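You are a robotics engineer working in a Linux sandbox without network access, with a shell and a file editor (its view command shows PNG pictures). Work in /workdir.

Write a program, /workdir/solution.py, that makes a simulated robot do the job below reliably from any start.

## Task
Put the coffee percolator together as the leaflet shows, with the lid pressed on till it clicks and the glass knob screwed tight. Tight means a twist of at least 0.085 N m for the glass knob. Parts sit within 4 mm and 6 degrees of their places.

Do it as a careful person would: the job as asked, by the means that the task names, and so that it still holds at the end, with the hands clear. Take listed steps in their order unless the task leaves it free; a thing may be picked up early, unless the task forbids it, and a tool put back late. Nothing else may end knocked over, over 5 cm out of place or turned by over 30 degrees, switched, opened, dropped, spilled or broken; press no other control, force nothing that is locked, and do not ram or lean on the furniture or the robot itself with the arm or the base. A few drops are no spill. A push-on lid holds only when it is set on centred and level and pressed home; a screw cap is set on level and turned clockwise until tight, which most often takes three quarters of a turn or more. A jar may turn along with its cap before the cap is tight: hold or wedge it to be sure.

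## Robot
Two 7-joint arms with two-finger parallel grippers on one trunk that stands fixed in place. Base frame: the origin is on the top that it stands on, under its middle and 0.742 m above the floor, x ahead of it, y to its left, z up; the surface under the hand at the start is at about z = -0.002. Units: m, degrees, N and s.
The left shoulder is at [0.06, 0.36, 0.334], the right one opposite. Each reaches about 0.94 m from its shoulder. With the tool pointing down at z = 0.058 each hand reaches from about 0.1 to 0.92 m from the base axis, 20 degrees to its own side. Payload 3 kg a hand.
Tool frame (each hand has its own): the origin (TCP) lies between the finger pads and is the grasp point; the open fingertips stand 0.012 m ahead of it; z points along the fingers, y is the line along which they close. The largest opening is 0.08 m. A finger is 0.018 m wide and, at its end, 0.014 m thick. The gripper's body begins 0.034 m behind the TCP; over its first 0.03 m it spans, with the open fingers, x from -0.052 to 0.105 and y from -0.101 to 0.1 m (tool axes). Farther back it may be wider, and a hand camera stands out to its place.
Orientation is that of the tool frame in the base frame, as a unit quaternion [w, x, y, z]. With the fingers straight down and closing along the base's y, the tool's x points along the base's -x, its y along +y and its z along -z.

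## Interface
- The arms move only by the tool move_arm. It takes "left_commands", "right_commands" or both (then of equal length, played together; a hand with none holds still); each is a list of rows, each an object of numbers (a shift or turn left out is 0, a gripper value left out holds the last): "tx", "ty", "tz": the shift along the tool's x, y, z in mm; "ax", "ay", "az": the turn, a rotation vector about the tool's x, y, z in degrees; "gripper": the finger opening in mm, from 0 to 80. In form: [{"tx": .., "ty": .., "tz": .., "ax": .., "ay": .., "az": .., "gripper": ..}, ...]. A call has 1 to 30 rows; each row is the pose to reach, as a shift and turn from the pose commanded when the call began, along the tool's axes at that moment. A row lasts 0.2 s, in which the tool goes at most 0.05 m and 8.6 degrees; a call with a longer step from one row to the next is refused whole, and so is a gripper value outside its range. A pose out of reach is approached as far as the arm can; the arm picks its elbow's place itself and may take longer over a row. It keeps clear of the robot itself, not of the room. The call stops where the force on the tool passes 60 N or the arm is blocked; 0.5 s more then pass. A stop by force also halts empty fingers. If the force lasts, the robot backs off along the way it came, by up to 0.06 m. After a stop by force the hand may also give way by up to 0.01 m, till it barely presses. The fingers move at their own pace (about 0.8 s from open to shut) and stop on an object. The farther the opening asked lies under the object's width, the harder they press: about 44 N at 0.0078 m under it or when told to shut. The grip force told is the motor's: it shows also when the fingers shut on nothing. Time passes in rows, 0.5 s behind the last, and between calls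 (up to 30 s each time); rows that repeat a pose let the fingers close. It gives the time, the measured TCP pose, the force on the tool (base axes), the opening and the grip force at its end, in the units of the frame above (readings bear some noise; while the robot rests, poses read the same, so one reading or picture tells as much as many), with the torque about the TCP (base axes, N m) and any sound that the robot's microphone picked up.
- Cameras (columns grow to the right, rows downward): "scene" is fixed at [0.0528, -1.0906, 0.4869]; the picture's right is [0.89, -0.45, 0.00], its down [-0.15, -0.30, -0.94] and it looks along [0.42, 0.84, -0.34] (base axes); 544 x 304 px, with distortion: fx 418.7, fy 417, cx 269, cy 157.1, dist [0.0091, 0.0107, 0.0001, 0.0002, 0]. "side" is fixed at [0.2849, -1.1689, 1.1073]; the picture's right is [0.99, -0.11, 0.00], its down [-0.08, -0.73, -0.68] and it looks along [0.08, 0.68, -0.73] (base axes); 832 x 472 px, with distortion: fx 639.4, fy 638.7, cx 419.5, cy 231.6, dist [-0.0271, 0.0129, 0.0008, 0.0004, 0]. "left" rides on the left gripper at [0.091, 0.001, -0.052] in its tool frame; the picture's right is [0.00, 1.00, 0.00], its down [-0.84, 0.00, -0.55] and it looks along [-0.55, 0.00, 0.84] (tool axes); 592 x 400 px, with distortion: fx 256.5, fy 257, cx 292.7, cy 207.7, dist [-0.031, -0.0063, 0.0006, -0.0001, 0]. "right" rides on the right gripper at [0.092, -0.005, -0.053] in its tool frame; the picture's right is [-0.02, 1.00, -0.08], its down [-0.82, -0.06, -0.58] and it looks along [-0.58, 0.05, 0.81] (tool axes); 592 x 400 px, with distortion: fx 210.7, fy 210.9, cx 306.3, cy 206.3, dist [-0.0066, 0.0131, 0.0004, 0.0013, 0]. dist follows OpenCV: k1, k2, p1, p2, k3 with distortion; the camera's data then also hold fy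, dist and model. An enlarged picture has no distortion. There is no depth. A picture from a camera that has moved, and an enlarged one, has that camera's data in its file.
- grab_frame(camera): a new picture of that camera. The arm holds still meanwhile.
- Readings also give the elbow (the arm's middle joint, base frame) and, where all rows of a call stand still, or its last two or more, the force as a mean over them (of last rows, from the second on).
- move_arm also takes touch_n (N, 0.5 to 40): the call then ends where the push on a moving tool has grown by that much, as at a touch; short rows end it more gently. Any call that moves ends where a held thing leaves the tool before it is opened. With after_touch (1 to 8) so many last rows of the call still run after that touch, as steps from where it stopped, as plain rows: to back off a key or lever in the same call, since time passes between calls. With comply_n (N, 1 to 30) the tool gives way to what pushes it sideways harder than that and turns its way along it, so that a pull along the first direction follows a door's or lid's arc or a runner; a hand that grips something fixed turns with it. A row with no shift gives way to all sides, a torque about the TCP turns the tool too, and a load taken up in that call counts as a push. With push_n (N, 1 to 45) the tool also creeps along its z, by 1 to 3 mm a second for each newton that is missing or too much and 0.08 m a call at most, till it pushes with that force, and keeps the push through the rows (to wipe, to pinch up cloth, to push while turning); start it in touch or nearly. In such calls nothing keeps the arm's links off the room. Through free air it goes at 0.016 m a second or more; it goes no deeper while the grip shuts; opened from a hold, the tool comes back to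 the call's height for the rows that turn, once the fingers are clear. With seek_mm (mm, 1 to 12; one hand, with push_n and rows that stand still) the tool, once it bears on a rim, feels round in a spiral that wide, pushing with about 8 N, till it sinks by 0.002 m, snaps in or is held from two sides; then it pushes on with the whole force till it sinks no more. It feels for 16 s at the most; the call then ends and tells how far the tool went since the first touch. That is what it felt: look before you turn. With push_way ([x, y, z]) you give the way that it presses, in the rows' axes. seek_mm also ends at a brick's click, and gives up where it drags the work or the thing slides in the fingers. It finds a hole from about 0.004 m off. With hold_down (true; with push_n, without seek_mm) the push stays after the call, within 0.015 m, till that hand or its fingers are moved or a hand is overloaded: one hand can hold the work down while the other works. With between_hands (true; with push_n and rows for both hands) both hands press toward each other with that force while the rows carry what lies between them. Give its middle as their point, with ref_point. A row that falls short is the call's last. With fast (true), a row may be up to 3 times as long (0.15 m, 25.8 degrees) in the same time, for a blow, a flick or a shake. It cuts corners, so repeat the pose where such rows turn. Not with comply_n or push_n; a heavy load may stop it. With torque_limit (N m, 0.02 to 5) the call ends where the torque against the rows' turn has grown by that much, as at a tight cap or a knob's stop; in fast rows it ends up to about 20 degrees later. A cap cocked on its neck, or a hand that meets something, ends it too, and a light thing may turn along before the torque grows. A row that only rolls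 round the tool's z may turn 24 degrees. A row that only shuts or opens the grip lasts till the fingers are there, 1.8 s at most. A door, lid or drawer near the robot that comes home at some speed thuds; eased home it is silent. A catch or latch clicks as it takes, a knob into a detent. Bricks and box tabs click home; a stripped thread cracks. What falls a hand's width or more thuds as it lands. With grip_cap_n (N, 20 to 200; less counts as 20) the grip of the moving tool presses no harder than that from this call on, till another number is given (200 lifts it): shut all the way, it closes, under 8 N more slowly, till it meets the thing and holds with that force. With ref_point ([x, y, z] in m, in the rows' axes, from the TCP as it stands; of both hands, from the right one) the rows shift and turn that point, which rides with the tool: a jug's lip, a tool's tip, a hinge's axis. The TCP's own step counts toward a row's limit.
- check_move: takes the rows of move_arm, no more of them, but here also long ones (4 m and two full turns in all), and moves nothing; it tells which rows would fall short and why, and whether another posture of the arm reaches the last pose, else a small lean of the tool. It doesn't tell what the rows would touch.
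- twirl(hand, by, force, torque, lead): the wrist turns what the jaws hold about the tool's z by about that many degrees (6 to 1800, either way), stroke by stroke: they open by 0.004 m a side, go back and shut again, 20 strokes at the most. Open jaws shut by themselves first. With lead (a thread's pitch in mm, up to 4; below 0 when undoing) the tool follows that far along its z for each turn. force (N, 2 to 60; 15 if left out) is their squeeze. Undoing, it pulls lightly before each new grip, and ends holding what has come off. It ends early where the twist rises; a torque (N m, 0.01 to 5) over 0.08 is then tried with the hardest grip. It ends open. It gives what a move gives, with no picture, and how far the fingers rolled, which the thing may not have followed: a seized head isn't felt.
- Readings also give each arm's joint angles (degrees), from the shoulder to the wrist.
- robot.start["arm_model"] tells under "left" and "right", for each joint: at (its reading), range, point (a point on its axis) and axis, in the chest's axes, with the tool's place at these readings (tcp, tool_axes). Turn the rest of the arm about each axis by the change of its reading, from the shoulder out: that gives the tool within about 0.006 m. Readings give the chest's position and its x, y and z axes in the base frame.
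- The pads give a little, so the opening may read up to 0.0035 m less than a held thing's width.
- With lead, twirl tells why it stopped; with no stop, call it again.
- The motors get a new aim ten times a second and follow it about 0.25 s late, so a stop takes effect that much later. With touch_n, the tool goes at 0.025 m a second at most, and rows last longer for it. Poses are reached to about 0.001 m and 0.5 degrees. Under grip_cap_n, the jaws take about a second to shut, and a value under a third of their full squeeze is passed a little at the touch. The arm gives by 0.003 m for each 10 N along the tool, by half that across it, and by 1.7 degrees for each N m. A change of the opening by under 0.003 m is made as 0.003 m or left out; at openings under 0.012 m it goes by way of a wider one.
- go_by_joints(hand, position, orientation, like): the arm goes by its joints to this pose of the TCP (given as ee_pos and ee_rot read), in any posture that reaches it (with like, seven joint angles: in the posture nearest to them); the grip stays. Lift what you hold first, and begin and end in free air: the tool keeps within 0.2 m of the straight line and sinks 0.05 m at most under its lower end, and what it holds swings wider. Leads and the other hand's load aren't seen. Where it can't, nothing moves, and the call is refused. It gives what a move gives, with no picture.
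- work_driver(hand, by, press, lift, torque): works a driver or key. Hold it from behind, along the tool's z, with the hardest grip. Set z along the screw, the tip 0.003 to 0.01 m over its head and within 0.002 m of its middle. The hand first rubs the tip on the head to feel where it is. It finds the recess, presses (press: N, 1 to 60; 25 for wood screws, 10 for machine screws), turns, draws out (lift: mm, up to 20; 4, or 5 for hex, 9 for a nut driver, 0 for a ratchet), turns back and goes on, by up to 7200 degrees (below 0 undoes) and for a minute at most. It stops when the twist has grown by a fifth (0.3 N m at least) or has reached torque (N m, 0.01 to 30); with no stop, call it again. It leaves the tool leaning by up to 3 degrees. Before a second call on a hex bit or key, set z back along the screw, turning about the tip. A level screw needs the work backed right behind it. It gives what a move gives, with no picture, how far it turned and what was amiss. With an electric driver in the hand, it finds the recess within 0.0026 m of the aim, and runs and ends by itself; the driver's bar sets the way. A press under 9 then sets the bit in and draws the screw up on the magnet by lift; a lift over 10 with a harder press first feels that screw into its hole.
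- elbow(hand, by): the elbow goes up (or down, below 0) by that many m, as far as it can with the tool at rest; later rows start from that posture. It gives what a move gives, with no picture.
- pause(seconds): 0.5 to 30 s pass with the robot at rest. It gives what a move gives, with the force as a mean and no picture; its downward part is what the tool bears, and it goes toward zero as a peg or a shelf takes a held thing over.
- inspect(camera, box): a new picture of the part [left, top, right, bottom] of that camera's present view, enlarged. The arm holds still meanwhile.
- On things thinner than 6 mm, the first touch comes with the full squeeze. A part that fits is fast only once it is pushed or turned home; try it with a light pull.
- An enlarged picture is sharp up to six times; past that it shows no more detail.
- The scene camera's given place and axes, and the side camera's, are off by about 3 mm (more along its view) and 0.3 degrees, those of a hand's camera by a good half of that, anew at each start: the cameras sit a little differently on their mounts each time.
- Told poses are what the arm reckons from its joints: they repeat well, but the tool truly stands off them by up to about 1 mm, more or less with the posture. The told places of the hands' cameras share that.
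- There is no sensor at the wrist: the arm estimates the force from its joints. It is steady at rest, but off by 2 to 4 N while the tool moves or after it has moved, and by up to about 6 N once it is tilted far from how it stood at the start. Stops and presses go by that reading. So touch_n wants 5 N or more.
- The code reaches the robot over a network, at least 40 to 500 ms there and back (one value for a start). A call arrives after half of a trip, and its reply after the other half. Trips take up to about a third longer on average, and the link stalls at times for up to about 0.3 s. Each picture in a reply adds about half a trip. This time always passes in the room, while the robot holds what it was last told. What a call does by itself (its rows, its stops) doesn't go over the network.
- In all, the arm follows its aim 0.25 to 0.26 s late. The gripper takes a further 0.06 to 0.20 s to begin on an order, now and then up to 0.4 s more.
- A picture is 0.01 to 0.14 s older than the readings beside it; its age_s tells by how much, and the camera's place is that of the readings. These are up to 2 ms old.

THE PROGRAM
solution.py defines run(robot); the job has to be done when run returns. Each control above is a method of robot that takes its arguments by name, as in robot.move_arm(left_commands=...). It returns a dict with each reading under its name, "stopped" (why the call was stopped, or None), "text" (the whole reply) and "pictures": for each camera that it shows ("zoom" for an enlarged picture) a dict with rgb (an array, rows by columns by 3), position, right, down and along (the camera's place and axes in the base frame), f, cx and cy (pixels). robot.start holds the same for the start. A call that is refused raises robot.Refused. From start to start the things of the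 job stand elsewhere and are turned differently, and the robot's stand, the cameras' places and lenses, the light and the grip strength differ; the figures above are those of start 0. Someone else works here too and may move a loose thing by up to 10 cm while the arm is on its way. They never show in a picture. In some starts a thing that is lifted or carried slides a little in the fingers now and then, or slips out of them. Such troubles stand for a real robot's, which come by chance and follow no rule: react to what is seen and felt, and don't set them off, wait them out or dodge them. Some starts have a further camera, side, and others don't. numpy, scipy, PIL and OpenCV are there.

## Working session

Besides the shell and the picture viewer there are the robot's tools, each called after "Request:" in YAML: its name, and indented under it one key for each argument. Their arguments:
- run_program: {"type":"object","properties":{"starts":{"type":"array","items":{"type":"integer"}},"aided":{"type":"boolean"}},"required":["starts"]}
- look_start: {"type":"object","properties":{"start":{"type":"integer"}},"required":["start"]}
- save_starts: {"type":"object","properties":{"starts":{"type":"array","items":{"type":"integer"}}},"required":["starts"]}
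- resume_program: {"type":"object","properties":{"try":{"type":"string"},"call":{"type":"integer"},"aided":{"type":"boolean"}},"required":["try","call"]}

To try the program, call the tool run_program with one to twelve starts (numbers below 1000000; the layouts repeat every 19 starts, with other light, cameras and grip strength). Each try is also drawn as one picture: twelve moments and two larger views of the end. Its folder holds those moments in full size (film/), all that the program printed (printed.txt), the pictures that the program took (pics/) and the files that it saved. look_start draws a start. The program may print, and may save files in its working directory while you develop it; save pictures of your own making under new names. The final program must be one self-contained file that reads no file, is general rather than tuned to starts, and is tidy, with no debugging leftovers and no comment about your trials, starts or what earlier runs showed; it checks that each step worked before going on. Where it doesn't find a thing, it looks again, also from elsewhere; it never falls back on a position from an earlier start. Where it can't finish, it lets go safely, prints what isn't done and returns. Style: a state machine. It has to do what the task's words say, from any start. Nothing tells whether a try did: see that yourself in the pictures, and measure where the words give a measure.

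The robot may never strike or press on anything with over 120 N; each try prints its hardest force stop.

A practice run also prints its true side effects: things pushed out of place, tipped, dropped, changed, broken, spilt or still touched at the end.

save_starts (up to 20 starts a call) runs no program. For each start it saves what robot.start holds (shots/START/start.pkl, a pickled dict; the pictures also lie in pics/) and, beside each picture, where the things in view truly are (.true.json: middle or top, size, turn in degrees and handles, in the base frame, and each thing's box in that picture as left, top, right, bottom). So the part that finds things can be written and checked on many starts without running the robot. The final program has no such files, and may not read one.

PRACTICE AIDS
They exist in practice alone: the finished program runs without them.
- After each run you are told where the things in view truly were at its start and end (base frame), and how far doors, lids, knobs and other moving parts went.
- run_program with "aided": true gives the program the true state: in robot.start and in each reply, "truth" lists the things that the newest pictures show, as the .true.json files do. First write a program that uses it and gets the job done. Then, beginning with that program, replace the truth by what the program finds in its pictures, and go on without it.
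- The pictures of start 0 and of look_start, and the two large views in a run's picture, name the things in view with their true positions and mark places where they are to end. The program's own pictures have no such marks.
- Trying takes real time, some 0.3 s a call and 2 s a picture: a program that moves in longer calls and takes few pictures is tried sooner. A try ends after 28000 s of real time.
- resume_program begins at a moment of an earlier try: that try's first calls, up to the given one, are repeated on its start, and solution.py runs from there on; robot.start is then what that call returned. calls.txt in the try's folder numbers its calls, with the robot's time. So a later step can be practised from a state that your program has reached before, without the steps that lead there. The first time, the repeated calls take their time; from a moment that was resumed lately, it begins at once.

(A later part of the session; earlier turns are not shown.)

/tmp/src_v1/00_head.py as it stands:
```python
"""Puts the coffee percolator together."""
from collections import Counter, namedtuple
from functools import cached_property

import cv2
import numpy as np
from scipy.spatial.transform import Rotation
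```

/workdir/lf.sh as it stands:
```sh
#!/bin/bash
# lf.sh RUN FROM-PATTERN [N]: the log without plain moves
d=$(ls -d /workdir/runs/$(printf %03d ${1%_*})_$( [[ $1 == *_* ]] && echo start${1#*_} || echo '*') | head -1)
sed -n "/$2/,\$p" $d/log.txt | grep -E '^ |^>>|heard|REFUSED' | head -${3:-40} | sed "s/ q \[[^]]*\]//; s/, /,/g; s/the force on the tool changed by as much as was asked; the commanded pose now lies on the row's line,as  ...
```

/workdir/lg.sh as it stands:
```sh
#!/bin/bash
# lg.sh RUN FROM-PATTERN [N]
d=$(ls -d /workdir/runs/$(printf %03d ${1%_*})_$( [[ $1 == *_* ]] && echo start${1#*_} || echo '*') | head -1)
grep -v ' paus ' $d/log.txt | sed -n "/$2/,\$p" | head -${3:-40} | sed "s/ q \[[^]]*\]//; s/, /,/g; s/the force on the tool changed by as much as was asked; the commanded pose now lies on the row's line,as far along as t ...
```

```bash
cd /workdir && cat src/00_head.py src/70_job.py
```

```text
"""Puts the coffee percolator together: stem, spring, basket, spreader, lid, knob and handle.

The hands' cameras find each thing by fitting a model of its shape to the edges and colours in their pictures.
A planner picks the hand, the grasp and a clear way. The job itself is the state machine `Job` at the end:

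    begin -> survey -> approach -> take -> carry -> insert -> (press | screw) -> verify -> accept -> ... -> finish

A part that cannot go straight to its seat goes by `set_down`, or after `shift_pot`. A step that fails leads to
`recover` and then to `examine` or `survey`, which look again. `finish` lets go and tells what is left to do.
"""
from collections import Counter, defaultdict, namedtuple
from contextlib import contextmanager
from functools import cached_property
from itertools import islice

import cv2
import numpy as np
from scipy.spatial.transform import Rotation

# ---------------------------------------------------------------- the job

TRIES = 15                             # troubles with one part before the job is given up
TIGHT = 0.14                           # N m; the twist asked for, with a margin for the reading's noise
NUDGES = np.vstack([np.zeros(3), circle(1.2, 0, 4)[:, :3], circle(2.4, 0, 6)[:, :3]])


class Job:
    """The state machine. Each state is a method that returns the next one, or raises a Trouble."""

    def __init__(self, robot):
        self.room = Room()
        self.hands = [Hand(robot, side, self.room) for side in ('left', 'right')]
        self.hands[0].other, self.hands[1].other = self.hands[::-1]
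        self.eyes = Eyes(self.room, self.hands)
        self.planner = Planner(self.room, self.hands)
        self.troubles = Counter()
        self.gauged = False
        self.fastened = Counter()      # how often the lid has clicked and the knob has been felt to be tight
        self.turned = 0.0              # how far the knob has been turned since it was set on
        self.ruled_out = []            # places at which the part that is due turned out not to be
        self.hand = self.hands[0]      # the hand at work
        self.pick = None               # what it takes, and how
        self.taken = None              # that thing as it lay
        self.goal = None               # that thing where it is to go

    @property
    def due(self):
        """The part whose turn it is."""
        return next((name for name in PARTS if name not in self.room.seated), None)

    def run(self):
        state = self.begin
        while state:
            try:
                state = state()
            except (Trouble, ValueError, cv2.error) as trouble:     # the latter two: a picture that cannot be measured
                print('%s: %s' % (self.due, trouble))
                state = self.retry(self.recover)

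    def retry(self, state):
        self.troubles[self.due] += 1
        return state if self.troubles[self.due] <= TRIES else self.finish

    # -- looking around

    def begin(self):
        for hand in self.hands:
            hand.move(shifted(hand.T, UP * max(0.38 - hand.T[2, 3], 0)))
        return self.survey

    def survey(self):
        """Looks over the whole table for the pot and the loose things."""
        room = self.room
        for hand in self.hands:
            hand.set_fingers(0.08)
        views = self.eyes.survey()
        loose = [name for name in ('lid', 'basket', 'spreader', 'stem', 'knob', 'block', 'handle', 'spring')
                 if name not in room.seated]
        room.things = {name: body for name, body in room.things.items() if name not in loose}
        room.unseen_height = 0.16
        score, pot = room.search('pot', views, room.standing('pot'))
        if score < 0.22:
            raise Trouble('the pot is not to be seen')
        room.put('pot', pot)
        if self.gauged:
            self.eyes.revisit_pot()
        else:
            self.eyes.gauge()
        self.gauged = True
        for name in loose:
            avoid = self.ruled_out * (name == self.due)
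            score, body = room.search(name, views, room.standing(name), avoid=avoid)
            if name in FALLEN and (score < 0.48 or self.troubles[name]):
                score, body = best([(score, body), room.search(name, views, room.lying(name), avoid=avoid)])
            if score > (0.25 if name in PARTS else 0.15):
                room.put(name, body)
        room.unseen_height = 0.0
        return self.examine if self.troubles[self.due] else self.approach

    def examine(self):
        """Looks closely at the pot and at the place where the part that is due was last seen."""
        room, name = self.room, self.due
        try:
            self.eyes.revisit_pot()
        except Trouble as trouble:
            print(trouble)
            return self.retry(self.survey)
        spot = room.things.get(name, room.pot).middle()
        body = self.eyes.locate(name, spot)
        if not body and norm(level(spot - room.pot.middle())) > 0.06:
            body = self.eyes.locate(name, room.pot.middle())
        if not body:
            print('%s: it is not to be seen there' % name)
            self.ruled_out = self.ruled_out[-1:] + [spot]
            return self.retry(self.survey)
        room.put(name, body)
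        done = room.sits(name, body) and self.fastened[name] >= {'lid': 1, 'knob': 2}.get(name, 0)
        return self.accept if done else self.approach

    def recover(self):
        """Gets the hand free and clear after a trouble."""
        hand = self.hand
        if not self.gauged:
            return self.survey
        if hand.held:
            self.raise_held()
            return self.set_down if hand.held else self.examine
        if self.taken:
            self.room.put(self.pick.name, self.taken.moved(level(hand.T[:3, 3] - self.taken.middle())))
            self.taken = None
        hand.release()
        self.withdraw()
        hand.set_fingers(0.08)
        return self.examine if self.troubles[self.due] % 3 else self.survey

    # -- taking a thing

    def approach(self):
        name = self.due
        if name not in self.room.things:
            print('%s: it is not to be seen' % name)
            return self.retry(self.survey)
        if near_mounts(self.room.things[name]):
            for hand in self.hands:
                hand.rest()
                hand.set_fingers(wide_opening(PARTS[name].width * MM))
        self.pick = self.planner.next_pick(name)
        if not self.pick:
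            raise Trouble('there is no way to take it')
        self.hand = self.pick.hand
        self.hand.other.rest()
        self.hand.set_fingers(wide_opening(self.pick.grasp.width))
        self.hand.travel(self.pick.joints)
        self.hand.settle()
        return self.shift_pot if self.pick.name == 'pot' else self.take

    def take(self):
        """Looks at the part from over it and again from between the open fingers, and grips it."""
        hand, room, name, grasp = self.hand, self.room, self.pick.name, self.pick.grasp
        body, others = room.things[name], room.others(name)
        lean = 0 if body.T[2, 2] > 0.9999 else 2
        play = (2, 2, 1, lean, lean, 3, body.shape.slack)
        views = [hand.picture_of(body, 14)]
        score, body = match(views[0], body, 0.012, 0.6 * MM, others)
        agreeing, body = fit(views, body, play, others=others)
        if score < 0.2 or agreeing < 0.5:
            raise Trouble('the %s is not where it was' % name)
        self.planner.shunned.append(body.T @ grasp.T)
        hand.feel_to(backed_off(body.T @ grasp.T, 0.035))
        hand.feel_to(backed_off(body.T @ grasp.T, 2 * MM))
        views.append(hand.picture_of(body, 14))
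        ray = unit(body.middle() - views[0].eye)
        agreeing, body = best(fit(views, body.moved(depth * MM * ray), play, others=others) for depth in (0, -3, 3))
        if agreeing < 0.55:
            raise Trouble('the %s is not between the fingers' % name)
        room.put(name, body)
        hand.feel_to(body.T @ grasp.T)
        hand.set_fingers(0, grip_cap_n=30)
        if abs(hand.opening - grasp.width) > 4 * MM:
            raise Trouble('the fingers did not close on the %s' % name)
        self.planner.shunned.pop()
        held = body.carried(inverse(hand.T))
        hand.held, hand.grip = held.moved((0, -apply(held.T, grasp.T[:3, 3])[1], 0)), hand.opening
        self.taken = room.things.pop(name)
        if name == self.due and name in ('lid', 'knob') and room.sits(name, body, THREAD * (name == 'knob')):
            return self.press if name == 'lid' else self.screw
        start = hand.aim
        hand.move(shifted(start, self.pick.shift), 0.08)
        if self.is_caught(start):
            return self.verify if name == 'lid' else self.screw
        return self.carry

    def carry(self):
        """Brings the part beside its seat, and makes sure that the pot is still there."""
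        hand, name = self.hand, self.pick.name
        placings = self.planner.placings(hand, name, self.pick.grasp) if name == self.due else []
        placing = cheapest((cost + effort(hand.joints, joints), joints) for cost, joints in placings)
        if not placing:
            return self.retry(self.set_down)
        hand.travel(placing[1])
        hand.settle()
        self.eyes.see_held(hand)
        with tolerated():
            self.eyes.see_pot(hand)
            return self.insert
        self.eyes.seek_pot(hand)
        return self.retry(self.carry)

    def set_down(self):
        """Stands the held part on a free spot, or else lays it back where it was."""
        hand, name = self.hand, self.pick.name
        _, joints, self.goal = self.planner.set_down(hand, name, self.pick.grasp) or (0, self.pick.joints, self.taken)
        hand.travel(joints)
        hand.settle()
        with tolerated():
            self.eyes.see_held(hand)
        end = self.tool_for(self.goal)
        hand.move(shifted(end, 0.025 * UP), 0.08)
        hand.lower(shifted(end, -4 * MM * UP), [end[2, 3]])
        self.let_go()
        return self.examine

    def shift_pot(self):
        """Draws the pot a little way off a part that lies too near it, or turns it."""
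        hand = self.hand
        self.eyes.see_pot(hand)
        T = self.room.pot.T @ self.pick.grasp.T
        hand.feel_to(backed_off(T, 0.035))
        hand.feel_to(T)
        hand.set_fingers(0, grip_cap_n=30)
        end = spun(shifted(T, self.pick.shift), self.pick.roll)
        hand.move(end, 0.025, touch_n=20)
        hand.release()
        self.room.put('pot', self.room.pot.carried(end @ inverse(T)))
        self.withdraw()
        return self.retry(self.examine)

    # -- putting a part on

    def insert(self):
        """Lowers the part onto its guide; where it is held up, tries again a little to the side."""
        hand, name, part = self.hand, self.due, PARTS[self.due]
        self.goal = self.eyes.see_seat(hand, name)
        end = self.planner.release_height(name, self.pick.grasp) + THREAD * (name == 'knob')
        hand.move(self.tool_at(part.clear + 10), 0.1)
        hand.move(self.tool_at(part.clear - 6), 0.08)
        home = part.entry + 3.5 if name == 'knob' else end + min(4, 0.65 * (part.entry - end))
        hand.heard, self.turned = '', 0.0
        for nudge in NUDGES:
            snags = [self.tool_at(height)[2, 3] for height in (part.entry, end)]
            hand.lower(shifted(self.tool_at(end - 3), nudge), snags[:1 + (part.entry - end > 6)])
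            if self.height() < home:
                return {'lid': self.press, 'knob': self.screw}.get(name, self.verify)
            hand.move(shifted(hand.aim, 6 * MM * UP), 0.04)
            self.eyes.see_held(hand)
        raise Trouble('it does not go in')

    def press(self):
        """Presses on the lid, harder each time, until it clicks."""
        hand = self.hand
        for force in (20, 33, 45, 45):
            if not self.clicked():
                hand.push(force, [0] * 10)
        if not self.clicked():
            hand.follow(shifted(hand.aim, -3 * MM * UP), [0.3, 0.6, 1, 1], touch_n=12)
        self.track_pot()
        if not self.clicked():
            self.let_go()
            raise Trouble('it did not click')
        self.fastened['lid'] += 1
        return self.verify

    def screw(self):
        """Turns the knob stroke by stroke until the last four twists show it to be tight."""
        if self.slants():
            self.let_go()
            return self.retry(self.examine)
        self.track_pot()
        self.taken = None
        force, twists = 12.0, [0.0]
        while sum(twists[-4:]) < 4 * TIGHT:
            if self.turned > 2 * THREAD_TURN:
                self.turned = THREAD_TURN
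                raise Trouble('it does not get tight')
            firm = twists[-1] > TIGHT / 2
            force = np.clip(force + 1.5 * firm, 12 + self.turned / 100, 30)
            rolled, twist = self.stroke(10 if firm else max(THREAD_TURN - 50 - self.turned, 30), force)
            self.turned += rolled
            twists.append(twist)
        self.fastened['knob'] += 1
        return self.verify

    def verify(self):
        self.let_go()
        if self.due == 'knob':
            before = self.room.pot.T[:3, 0]
            self.eyes.revisit_pot()
            if angle_between(before, self.room.pot.T[:3, 0]) < 7 and self.fastened['knob'] < 3:
                print('knob: it has not taken the pot along, so it may be short of its stop')
                return self.retry(self.approach)
        if not self.eyes.see_seated(self.hand, self.due):
            raise Trouble('it does not seem to sit in its place')
        return self.accept

    def accept(self):
        self.room.seated.append(self.due)
        self.room.put('pot', self.room.pot)
        self.ruled_out = []
        for hand in self.hands:
            hand.shunned = []
        return self.approach if self.due else self.finish

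    def finish(self):
        """Puts down whatever is still held, takes the hands away and tells how far the job got."""
        hand = self.hand
        for step in (self.raise_held, self.set_down, hand.rest, self.set_down, self.lower_held):
            if hand.held:
                with tolerated():
                    step()
        for step in [self.let_go] * bool(self.due) + [hand.rest, hand.other.rest]:
            with tolerated():
                step()
        left = [name for name in PARTS if name not in self.room.seated]
        print('Not done: %s not put on.' % ', '.join(left) if left else 'The percolator is put together.')

    # -- steps that the states share

    def tool_for(self, body):
        """The tool pose that brings the held part to a pose; a round part keeps its present spin."""
        T = body.T
        if self.pick.name in ROUND and T[2, 2] > 0.99:
            now = (self.hand.aim @ self.hand.held.T)[:3, :3]
            T = pose(swing(now[:, 2], UP) @ now, T[:3, 3])
        return T @ inverse(self.hand.held.T)

    def tool_at(self, height):
        """The tool pose that holds the part over its seat, with its foot so many mm high in the pot."""
        return self.tool_for(self.goal.moved(UP * (height - PARTS[self.due].seat) * MM * self.room.size))

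    def height(self):
        return self.room.pot.local((self.hand.T @ self.hand.held.T)[:3, 3])[2] / MM

    def stroke(self, angle, force):
        """Grips the knob anew, clear of the lid's collar, and turns it while pressing the pot onto the table.

        The pot creeps a little under each push, so it is drawn back to its place first.
        Gives how far the hand rolled and the twist, which is the torque that goes when the fingers open.
        """
        hand = self.hand
        over_collar = (self.room.things['lid'].corners()[:, 2].max() + FINGERTIP + 5.5 * MM) * UP
        grip = pose(swing(hand.T[:3, 2], -UP) @ hand.T[:3, :3], level(hand.T[:3, 3]) + over_collar)
        hand.release()
        hand.move(spun(grip, -min(hand.roll_room(-1), max(angle + 20 - hand.roll_room(1), 0))))
        hand.set_fingers(0, grip_cap_n=200)
        angle, before = min(angle, hand.roll_room(1) - 10), hand.joints[6]
        if angle < 10 or abs(hand.opening - hand.grip) > 3 * MM:
            raise Trouble('the hand cannot turn it')
        hand.follow(shifted(hand.aim, level((self.room.pot.T - hand.aim)[:3, 3])), [0.5, 1])
        hand.push(force, [0] * 4)
        if angle < 15 or hand.push(force, np.arange(5, angle + 1, 5), torque_limit=0.18):
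            hand.push(force, [0, 0, 0, 2, 4, 6, 8])
        rolled, torque = abs(hand.joints[6] - before), hand.torque[2]
        hand.set_fingers(hand.opening + 8 * MM)
        return rolled, torque - hand.torque[2]

    def track_pot(self):
        """The pot creeps along with the hand that presses on it."""
        room = self.room
        room.put('pot', room.pot.moved(level((self.hand.T - room.pot.T)[:3, 3])))
        room.put(self.due, room.seat(self.due))

    def slants(self):
        return angle_between(self.hand.T[:3, 2], -UP) > 4

    def clicked(self):
        return 'snap' in self.hand.heard or 'click' in self.hand.heard

    def is_caught(self, start):
        """True if the part just lifted from a pose has taken the pot along; then both are lowered again."""
        hand = self.hand
        was_on = self.room.pot.distance(hand.held.carried(start).corners()).min() < 0.03
        if not (was_on and self.pick.name in ('lid', 'knob') and self.eyes.pot_follows(hand, (hand.T - start)[:3, 3])):
            return False
        hand.lower(start, [start[2, 3]])
        self.fastened['lid'] += 1
        return True

    def raise_held(self):
        name, hand, start = self.pick.name, self.hand, self.hand.aim
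        with self.room.supposing(name, hand.held.carried(hand.T)):
            shift = self.planner.lift(name)
        hand.follow(shifted(start, shift), np.linspace(0.1, 1, 10))
        if self.is_caught(start):
            self.let_go()

    def lower_held(self):
        hand = self.hand
        drop = hand.held.carried(hand.T).corners()[:, 2].min() - self.room.table
        hand.lower(shifted(hand.aim, -drop * UP), [])

    def withdraw(self):
        """Draws the open hand back along its fingers, as far as there is room."""
        self.hand.follow(backed_off(self.hand.aim, HOVER), [0.15, 0.4, 0.7, 1])

    def let_go(self):
        if self.hand.held:
            self.room.put(self.pick.name, self.hand.held.carried(self.hand.T))
        self.taken = None
        self.hand.release()
        self.withdraw()


def run(robot):
    Job(robot).run()
```

```bash
cd /workdir && ./lf.sh 49_103 "== locate handle" 16 | cut -c1-220; ./lg.sh 49_103 "== take handle" 60 | cut -c1-200 | head -70; cat build.sh
```

```text
== take handle call 402
 fit take handle v81 ag 0.96 at [ 357.5 -211.2 -8. ] d [-0.3 -0. 0.2] tilt 0.0 yaw 81.3 s 0.960
404 move l t 806.3 [0.3532,-0.241,0.1195] F [-0.9,-0.6,0.5] Mz 0.26 op 0.0311 0.1 {'touch_n': 9} 
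405 move l t 808.6 [0.3541,-0.2324,0.0867] F [0.0,-0.8,1.4] Mz 0.27 op 0.0311 0.2 {'touch_n': 9} 
 fit take handle v82 ag 0.93 at [ 357.6 -211.2 -9. ] d [ 0.2 -0. -1. ] tilt 0.0 yaw 81.2 s 0.963
 fit take handle v82 ag 0.93 at [ 357.6 -211.4 -9.9] d [0.2 0.3 1. ] tilt 0.0 yaw 81.2 s 0.968
407 move l t 810.5 [0.3542,-0.2325,0.0841] F [0.4,0.3,1.2] Mz 0.26 op 0.0311 0.2 {'touch_n': 9} 
408 move l t 812.5 [0.3541,-0.2326,0.0843] F [0.5,0.7,1.5] Mz 0.42 op 0.0186 24.6 {'grip_cap_n': 30} 
409 move l t 814.3 [0.3544,-0.2324,0.1545] F [-0.1,-0.3,-1.0] Mz 0.24 op 0.0186 25.0 
== carry handle call 409
== set_down handle call 409
410 go_b l t 818.2 [0.4602,-0.119,0.1551] F [0.4,-0.9,-1.1] Mz 0.27 op 0.0186 24.8 dq1.9 
 fit see_held handle v83 ag 0.98 at [ 450. -100.4 61.9] d [ 0.5 -0.2 0. ] tilt 0.3 yaw 120.0 s 0.963
413 move l t 822.6 [0.4605,-0.1192,0.1107] F [-1.1,-0.7,-0.1] Mz 0.14 op 0.0186 25.0 
414 move l t 824.7 [0.4613,-0.1192,0.091] F [0.4,-0.6,1.5] Mz 0.26 op 0.0186 25.0 {'touch_n': 6} ["stopped in row 3 (left hand): TOUCH"]
415 move l t 826.5 [0.4612,-0.1191,0.0906] F [-0.8,-0.2,1.0] Mz 0.2 op 0.0186 24.6 {'touch_n': 6} ["stopped in row 5 (left hand): TOUCH"]
416 move l t 827.8 [0.4611,-0.1192,0.0905] F [-0.9,-0.3,0.7] Mz 0.21 op 0.0307 0.0 
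417 move l t 829.5 [0.4689,-0.1317,0.1483] F [-0.5,-0.1,-1.8] Mz 0.05 op 0.0307 0.0 
== examine handle call 417
418 go_b l t 831.8 [0.5943,0.2915,0.438] F [-1.1,-1.0,-0.6] Mz -0.02 op 0.0307 0.0 dq2.1 
419 go_b l t 834.1 [0.3248,0.5461,0.6126] F [0.4,-1.3,-0.3] Mz 0.1 op 0.0307 0.1 dq1.7 
420 go_b r t 837.0 [0.2806,-0.1287,0.3126] F [1.8,0.8,0.2] Mz 0.3 op 0.0434 0.1 dq0.9 
 fit see_pot closed v84 ag 0.99 at [ 246.3 -127.1 -7.3] d [-0.3 0. 0.1] tilt 0.0 yaw 134.2 s 0.959
423 go_b r t 841.4 [0.4411,-0.139,0.3851] F [1.1,3.0,0.1] Mz 0.25 op 0.0434 0.1 dq9.4 
426 go_b r t 845.6 [0.5076,-0.0615,0.3815] F [3.8,2.6,0.2] Mz 0.43 op 0.0434 0.0 dq0.5 
 search handle v85..86 168 score 0.57 (array([ 468.,-132., 24.]),'tilt 61 yaw -60') cpu 8
429 go_b r t 858.2 [0.5027,-0.2159,0.2457] F [4.2,2.2,0.8] Mz 0.52 op 0.0434 0.1 dq0.5 
432 go_b r t 863.4 [0.4797,-0.0444,0.2578] F [2.0,2.1,0.3] Mz 0.17 op 0.0434 0.1 dq0.7 
 search handle v87..88 168 score 0.57 (array([ 468.,-132., 24.]),'tilt 61 yaw -60') cpu 7
 fit measure handle v88 ag 0.79 at [446.9 -95.5 0. ] d [ 0.2 -0.1 -0.7] tilt 0.0 yaw 120.1 s 0.959
 fit measure handle v87 ag 0.89 at [446.9 -95.5 0. ] d [-0. 0. -0.] tilt 0.0 yaw 120.1 s 0.959
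 search handle v85..86 84 score 0.40 (array([ 457.,-118., 36.]),'tilt 25 yaw 151') cpu 8
435 go_b r t 883.2 [0.4696,-0.1777,0.2515] F [4.0,3.0,-0.7] Mz 0.45 op 0.0434 0.0 dq6.7 
438 go_b r t 887.9 [0.5252,-0.0201,0.2485] F [-0.8,1.1,1.8] Mz 0.16 op 0.0434 0.2 dq0.2 
 search handle v89..90 84 score 0.27 (array([ 457.,-118., 28.]),'tilt 33 yaw 170') cpu 6
 fit measure handle v90 ag 0.44 at [450.3 -93.3 -15. ] d [ 1.2 -0.7 -2.4] tilt 1.8 yaw 136.1 s 0.959
 fit measure handle v89 ag 0.70 at [450.3 -93.2 -15. ] d [-0.1 0.1 -0. ] tilt 0.0 yaw 136.1 s 0.959
 search handle v85..86 240 score 0.13 (array([ 470.,-131., 12.]),'tilt 63 yaw -10') cpu 14
 locate handle (array([ 468.,-132., 23.]),61) true ([0.472,-0.138,0.011],120.0,61)
== approach handle call 440
441 move r t 915.3 [0.5253,-0.0204,0.2488] F [-0.6,0.5,2.0] Mz 0.19 op 0.0314 0.1 
442 go_b r t 919.2 [0.5057,-0.1973,0.0754] F [1.8,1.8,-0.5] Mz 0.39 op 0.0314 0.1 dq0.5 
== take handle call 443
 fit take handle v91 ag 0.95 at [446.9 -94.9 -0.1] d [-0.3 -0.2 -0.1] tilt 0.6 yaw 120.1 s 0.959
445 move r t 923.2 [0.4993,-0.1853,0.0549] F [3.1,1.1,-0.6] Mz 0.43 op 0.0314 0.1 {'touch_n': 9} 
446 move r t 925.4 [0.4911,-0.1706,0.0259] F [2.7,2.2,-1.0] Mz 0.39 op 0.0314 0.0 {'touch_n': 9} 
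 fit take handle v92 ag 0.95 at [446.9 -95. 0.6] d [-0. -0.1 0.7] tilt 0.8 yaw 120.3 s 0.958
 fit take handle v92 ag 0.98 at [447.3 -95.6 2.5] d [ 0. -0.2 -0.4] tilt 1.1 yaw 120.2 s 0.951
448 move r t 927.3 [0.4909,-0.1706,0.0251] F [3.2,2.9,-0.9] Mz 0.43 op 0.0314 0.1 {'touch_n': 9} 
449 move r t 929.2 [0.4912,-0.1706,0.0252] F [3.2,3.1,-0.8] Mz 0.42 op 0.0186 24.9 {'grip_cap_n': 30} 
450 move r t 931.0 [0.4907,-0.1704,0.0957] F [3.4,1.9,0.1] Mz 0.57 op 0.0186 24.7 
== carry handle call 450
451 go_b r t 933.4 [0.4909,-0.171,0.4193] F [2.3,2.0,-0.9] Mz 0.31 op 0.0186 25.2 dq1.5 
452 go_b r t 938.4 [0.2149,-0.0758,0.2675] F [2.3,2.7,1.9] Mz 0.06 op 0.0186 25.1 dq0.4 
453 go_b r t 942.6 [0.1583,-0.0859,0.42] F [0.1,-1.0,1.3] Mz -0.01 op 0.0186 25.0 dq2.6 
454 go_b r t 945.0 [0.158,-0.0858,0.2015] F [0.8,-0.8,1.1] Mz 0.09 op 0.0174 25.5 dq0.5 
 fit see_held handle v93 ag 0.98 at [144.4 -72.4 114.3] d [ 1.9 -2. 0.1] tilt 1.6 yaw 134.3 s 0.950
 fit see_pot closed v94 ag 0.84 at [ 245. -126.2 -7.4] d [ 0.2 -0.3 -0.1] tilt 0.0 yaw 134.0 s 0.959
== insert handle call 457
 fit see_seat closed v95 ag 0.93 at [ 245.5 -126.2 -7.6] d [ 0. 0.1 -0.2] tilt 0.0 yaw 134.2 s 0.959
#!/bin/bash
# build.sh [dev main]: concatenates the sources
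cd /workdir
if [ -n "$1" ]; then cat src/*.py dev/dbg.py "$@" > solution.py; else cat src/*.py > solution.py; fi
python3 -m py_compile solution.py && wc -l solution.py
```

```bash
cd /workdir && ./build.sh && python3 dev/lint.py; grep -n -i -E "truth|open\(|imwrite|pickle|debug|start [0-9]|trial|TODO|import os|import sys" solution.py; cp solution.py final_v1.py; md5sum solution.py
```

```text
2176 solution.py
unused: []
undefined top y
undefined top x
long: []
eae398573841a407a6e631bb59c43df0  solution.py
```

Request:
run_program:
  starts: [209,210,211,212,213,214,215,216,217,218]
  aided: false

```text
start 209: the simulator could not run this start; take another

start 210: the program ran to its end; ended at 1098 s after 543 calls; force stops 0; side effects: none; picture: runs/050_start210/film.png
truly, at the start (base frame, m): percolator pot middle [0.304, 0.217, 0.058], turned -178.0 degrees; pump stem middle [0.101, 0.533, 0.061], turned -125.0 degrees; brass spring middle [0.369, 0.628, -0.001], turned 169.0 degrees; coffee basket middle [0.139, -0.017, 0.016], turned 70.0 degrees; spreader plate middle [0.595, 0.383, -0.002], turned -155.0 degrees; pot handle middle [0.351, 0.093, 0.04], turned -43.0 degrees; pot lid middle [0.312, 0.536, 0.006], turned 129.0 degrees; glass knob middle [0.467, 0.166, 0.007], turned -70.0 degrees; leaflet middle [0.636, 0.018, 0.126], turned -89.0 degrees; handle block middle [0.311, -0.157, 0.019], turned -70.0 degrees
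truly, at the end (base frame, m): percolator pot middle [0.278, 0.21, 0.058], turned 46.0 degrees; brass spring middle [0.287, 0.221, 0.065], turned -5.0 degrees; coffee basket middle [0.287, 0.221, 0.099], turned -42.0 degrees; spreader plate middle [0.287, 0.22, 0.122], turned 34.0 degrees; pot handle middle [0.343, 0.277, 0.066], turned 46.0 degrees; pot lid middle [0.289, 0.221, 0.135], turned -68.0 degrees; glass knob middle [0.289, 0.221, 0.16], turned 82.0 degrees
stem: it slipped out of the fingers
lid: it slipped out of the fingers
knob: it has not taken the pot along, so it may be short of its stop
The percolator is put together.

start 211: the simulator could not run this start; take another

start 212: the program ran to its end; ended at 631 s after 332 calls; force stops 0; side effects: none; picture: runs/050_start212/film.png
truly, at the start (base frame, m): percolator pot middle [0.279, -0.068, 0.067], turned -102.0 degrees; pump stem middle [0.35, 0.415, 0.07], turned 77.0 degrees; brass spring middle [0.474, 0.103, 0.007], turned 152.0 degrees; coffee basket middle [0.201, 0.26, 0.024], turned 87.0 degrees; spreader plate middle [0.346, 0.118, 0.005], turned 64.0 degrees; pot handle middle [0.503, -0.096, 0.048], turned -2.0 degrees; pot lid middle [0.433, -0.263, 0.014], turned -116.0 degrees; glass knob middle [0.303, -0.207, 0.015], turned 77.0 degrees; leaflet middle [0.667, -0.196, 0.121], turned -91.0 degrees; handle block middle [0.325, -0.331, 0.015], turned -132.0 degrees
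truly, at the end (base frame, m): percolator pot middle [0.291, -0.078, 0.067], turned -139.0 degrees; pump stem middle [0.277, -0.089, 0.074], turned 57.0 degrees; brass spring middle [0.277, -0.089, 0.074], turned 104.0 degrees; coffee basket middle [0.277, -0.089, 0.109], turned 149.0 degrees; spreader plate middle [0.277, -0.09, 0.133], turned 7.0 degrees; pot handle middle [0.218, -0.141, 0.076], turned -139.0 degrees; pot lid middle [0.278, -0.089, 0.147], turned -151.0 degrees; glass knob middle [0.278, -0.089, 0.173], turned 159.0 degrees
spring: the spring is not between the fingers
The percolator is put together.

start 213: the simulator could not run this start; take another

start 214: the simulator could not run this start; take another

start 215: the simulator could not run this start; take another

start 216: the simulator could not run this start; take another

start 217: the simulator could not run this start; take another

start 218: the program ran to its end; ended at 1595 s after 696 calls; force stops 0; side effects: none; picture: runs/050_start218/film.png
truly, at the start (base frame, m): percolator pot middle [0.373, -0.079, 0.057], turned 111.0 degrees; pump stem middle [0.523, -0.036, 0.06], turned -157.0 degrees; brass spring middle [0.239, 0.121, 0.001], turned 104.0 degrees; coffee basket middle [0.13, 0.21, 0.016], turned -122.0 degrees; spreader plate middle [0.313, 0.055, -0.001], turned -79.0 degrees; pot handle middle [0.231, -0.079, 0.039], turned -163.0 degrees; pot lid middle [0.404, -0.281, 0.008], turned 96.0 degrees; glass knob middle [0.092, -0.21, 0.008], turned -4.0 degrees; leaflet middle [0.607, -0.322, 0.124], turned -100.0 degrees
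truly, at the end (base frame, m): percolator pot middle [0.373, -0.08, 0.057], turned 111.0 degrees; pump stem middle [0.369, -0.066, 0.064], turned -163.0 degrees; brass spring middle [0.368, -0.066, 0.063], turned 62.0 degrees; coffee basket middle [0.369, -0.066, 0.096], turned -135.0 degrees; spreader plate middle [0.37, -0.067, 0.118], turned -108.0 degrees; pot handle middle [0.231, -0.079, 0.039], turned -163.0 degrees; pot lid middle [0.368, -0.066, 0.131], turned 108.0 degrees; glass knob middle [0.221, -0.35, 0.009], turned -87.0 degrees
stem: it slipped out of the fingers
knob: it slipped out of the fingers
knob: the knob is not where it was
knob: there is no way to take it
knob: there is no way to take it
knob: there is no way to take it
knob: there is no way to take it
knob: there is no way to take it
knob: there is no way to take it
knob: there is no way to take it
knob: there is no way to take it
knob: there is no way to take it
knob: there is no way to take it
knob: there is no way to take it
knob: there is no way to take it
knob: there is no way to take it
knob: there is no way to take it
Not done: knob, handle not put on.
```

```bash
cd /workdir; ls -la runs | tail -15; for d in runs/050_*; do echo $d; ls $d; done; free -g; df -h . | tail -1; nproc
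```

```text
drwxr-xr-x   4 agent agent 12288 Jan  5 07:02 049_start80
drwxr-xr-x   4 agent agent 12288 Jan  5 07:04 049_start82
drwxr-xr-x   4 agent agent  4096 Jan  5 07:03 049_start92
drwxr-xr-x   4 agent agent  4096 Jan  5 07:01 049_start93
drwxr-xr-x   4 agent agent  4096 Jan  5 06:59 049_start94
drwxr-xr-x   4 agent agent  4096 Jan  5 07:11 050_start209
drwxr-xr-x   4 agent agent  4096 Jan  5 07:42 050_start210
drwxr-xr-x   4 agent agent  4096 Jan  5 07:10 050_start211
drwxr-xr-x   4 agent agent  4096 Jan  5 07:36 050_start212
drwxr-xr-x   4 agent agent  4096 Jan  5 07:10 050_start213
drwxr-xr-x   4 agent agent  4096 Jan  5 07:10 050_start214
drwxr-xr-x   4 agent agent  4096 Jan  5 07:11 050_start215
drwxr-xr-x   4 agent agent  4096 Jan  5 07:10 050_start216
drwxr-xr-x   4 agent agent  4096 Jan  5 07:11 050_start217
drwxr-xr-x   4 agent agent  4096 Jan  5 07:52 050_start218
runs/050_start209
pics
printed.txt
solution.py
runs/050_start210
calls.txt
film
film.png
pics
printed.txt
solution.py
runs/050_start211
pics
printed.txt
solution.py
runs/050_start212
calls.txt
film
film.png
pics
printed.txt
solution.py
runs/050_start213
pics
printed.txt
solution.py
runs/050_start214
pics
printed.txt
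solution.py
runs/050_start215
pics
printed.txt
solution.py
runs/050_start216
pics
printed.txt
solution.py
runs/050_start217
pics
printed.txt
solution.py
runs/050_start218
calls.txt
film
film.png
pics
printed.txt
solution.py
               total        used        free      shared  buff/cache   available
Mem:               3           0           3           0           0           3
Swap:              0           0           0
/dev/vda        252G  7.3G   74G   9% /
2
```

View /workdir/runs/050_start218/film.png

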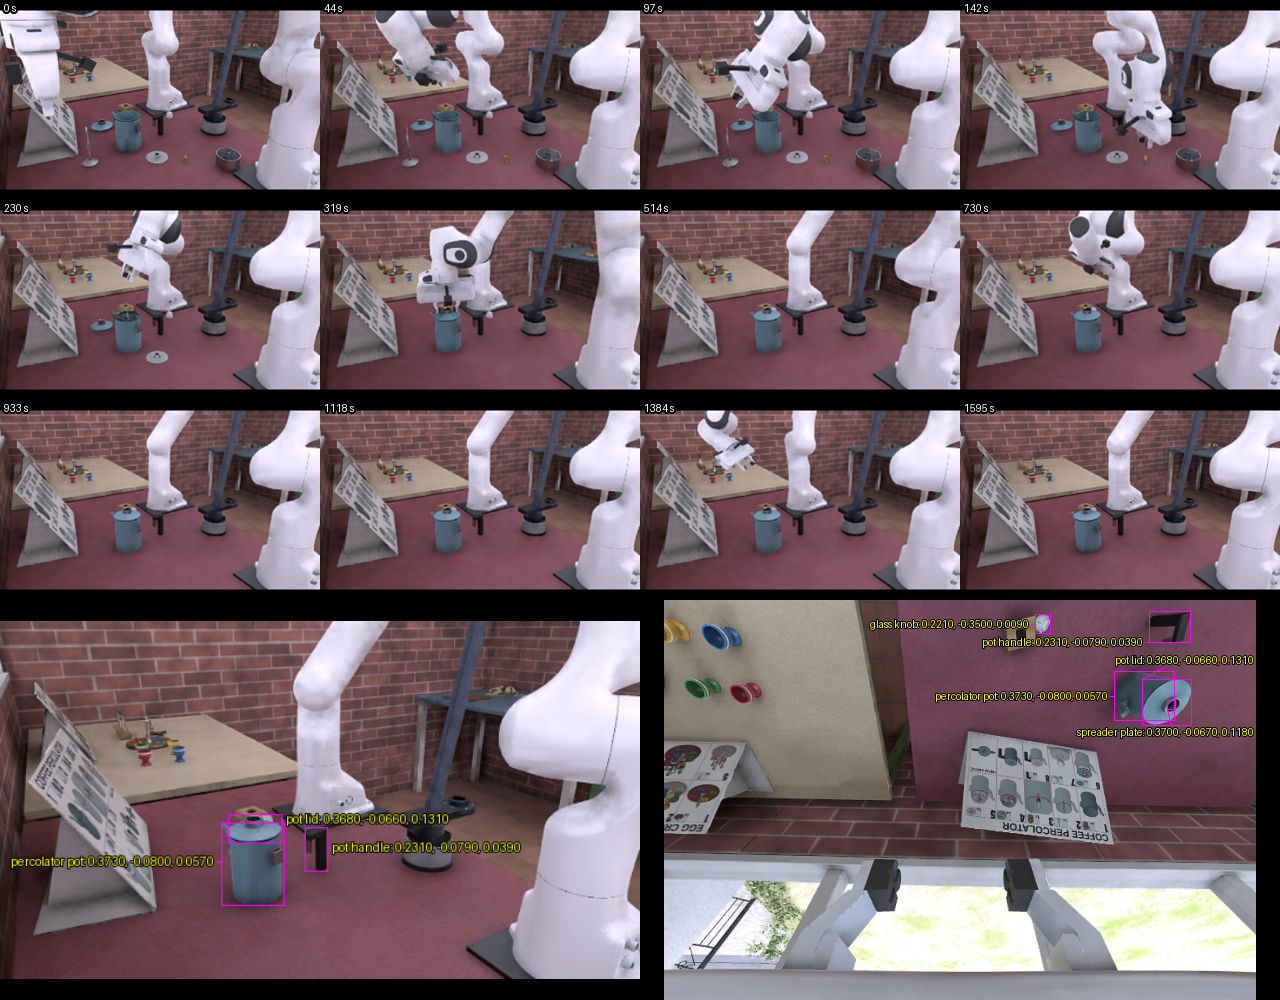

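```bash
cd /workdir; md5sum solution.py; for s in 209 211 213 214 215 216 217; do echo "$s: $(ls runs/050_start$s/pics | wc -l) pics; $(cat runs/050_start$s/printed.txt | head -3)"; done; ls runs/050_start218/pics | grep png | sed -n '50,100p' | tr '\n' ' '; sed -n '215,300p' runs/050_start218/calls.txt | cut -c1-160
```

```text
eae398573841a407a6e631bb59c43df0  solution.py
209: 48 pics; 
211: 48 pics; 
213: 48 pics; 
214: 48 pics; 
215: 48 pics; 
216: 48 pics; 
217: 48 pics; 
170_zoom.png 171_zoom.png 177_zoom.png 180_zoom.png 188_zoom.png 189_zoom.png 190_zoom.png 202_zoom.png 203_zoom.png 212_zoom.png 215_zoom.png 224_zoom.png 225_zoom.png 237_zoom.png 238_zoom.png 249_zoom.png 252_zoom.png 264_zoom.png 268_zoom.png 271_zoom.png 274_zoom.png 277_zoom.png 281_zoom.png 284_zoom.png 292_zoom.png 299_zoom.png 303_zoom.png 306_zoom.png 309_zoom.png 312_zoom.png 324_zoom.png 325_zoom.png 326_zoom.png 327_zoom.png 330_zoom.png 331_zoom.png 332_zoom.png 333_zoom.png 337_zoom.png 338_zoom.png 339_zoom.png 340_zoom.png 343_zoom.png 344_zoom.png 345_zoom.png 346_zoom.png 350_zoom.png 354_zoom.png 357_zoom.png 360_zoom.png 363_zoom.png 215 349.6 s move_arm
216 351.8 s move_arm
217 352.1 s inspect
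218 353.6 s move_arm
219 355.5 s move_arm
220 357.4 s move_arm
221 359.4 s go_by_joints
222 361.1 s move_arm
223 363.0 s move_arm
224 365.4 s go_by_joints
225 367.7 s go_by_joints
226 370.8 s go_by_joints
227 372.3 s pause
228 372.9 s inspect
229 375.1 s go_by_joints
230 376.6 s pause
231 376.9 s inspect
232 378.9 s go_by_joints
233 380.4 s pause
234 380.7 s inspect
235 388.0 s go_by_joints
236 389.5 s pause
237 389.9 s inspect
238 391.8 s go_by_joints
239 393.2 s pause
240 393.6 s inspect
241 414.4 s go_by_joints
242 415.9 s pause
243 416.2 s inspect
244 418.2 s go_by_joints
245 419.6 s pause
246 420.0 s inspect
247 430.4 s go_by_joints
248 433.4 s move_arm
249 436.4 s go_by_joints
250 439.3 s go_by_joints
251 440.4 s go_by_joints
252 441.9 s pause
253 442.3 s inspect
254 444.2 s move_arm
255 445.7 s move_arm
256 448.8 s go_by_joints
257 451.7 s go_by_joints
258 455.4 s go_by_joints
259 456.9 s pause
260 457.2 s inspect
261 459.5 s go_by_joints
262 461.0 s pause
263 461.4 s inspect
264 463.2 s go_by_joints
265 464.7 s pause
266 465.1 s inspect
267 473.9 s go_by_joints
268 475.4 s pause
269 475.7 s inspect
270 477.9 s go_by_joints
271 479.3 s pause
272 479.8 s inspect
273 488.5 s move_arm
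274 491.1 s go_by_joints
275 492.2 s move_arm
276 506.9 s move_arm
277 508.4 s move_arm
278 509.4 s move_arm
279 510.9 s move_arm
280 513.0 s go_by_joints
281 514.5 s pause
282 514.9 s inspect
283 515.4 s inspect
284 515.9 s inspect
285 516.5 s inspect
286 519.1 s go_by_joints
287 520.6 s pause
288 521.1 s inspect
289 521.6 s inspect
290 522.1 s inspect
291 522.7 s inspect
292 525.4 s go_by_joints
293 527.9 s go_by_joints
294 529.4 s pause
295 529.8 s inspect
296 530.3 s inspect
297 530.8 s inspect
298 531.3 s inspect
299 534.3 s go_by_joints
300 535.7 s pause
```

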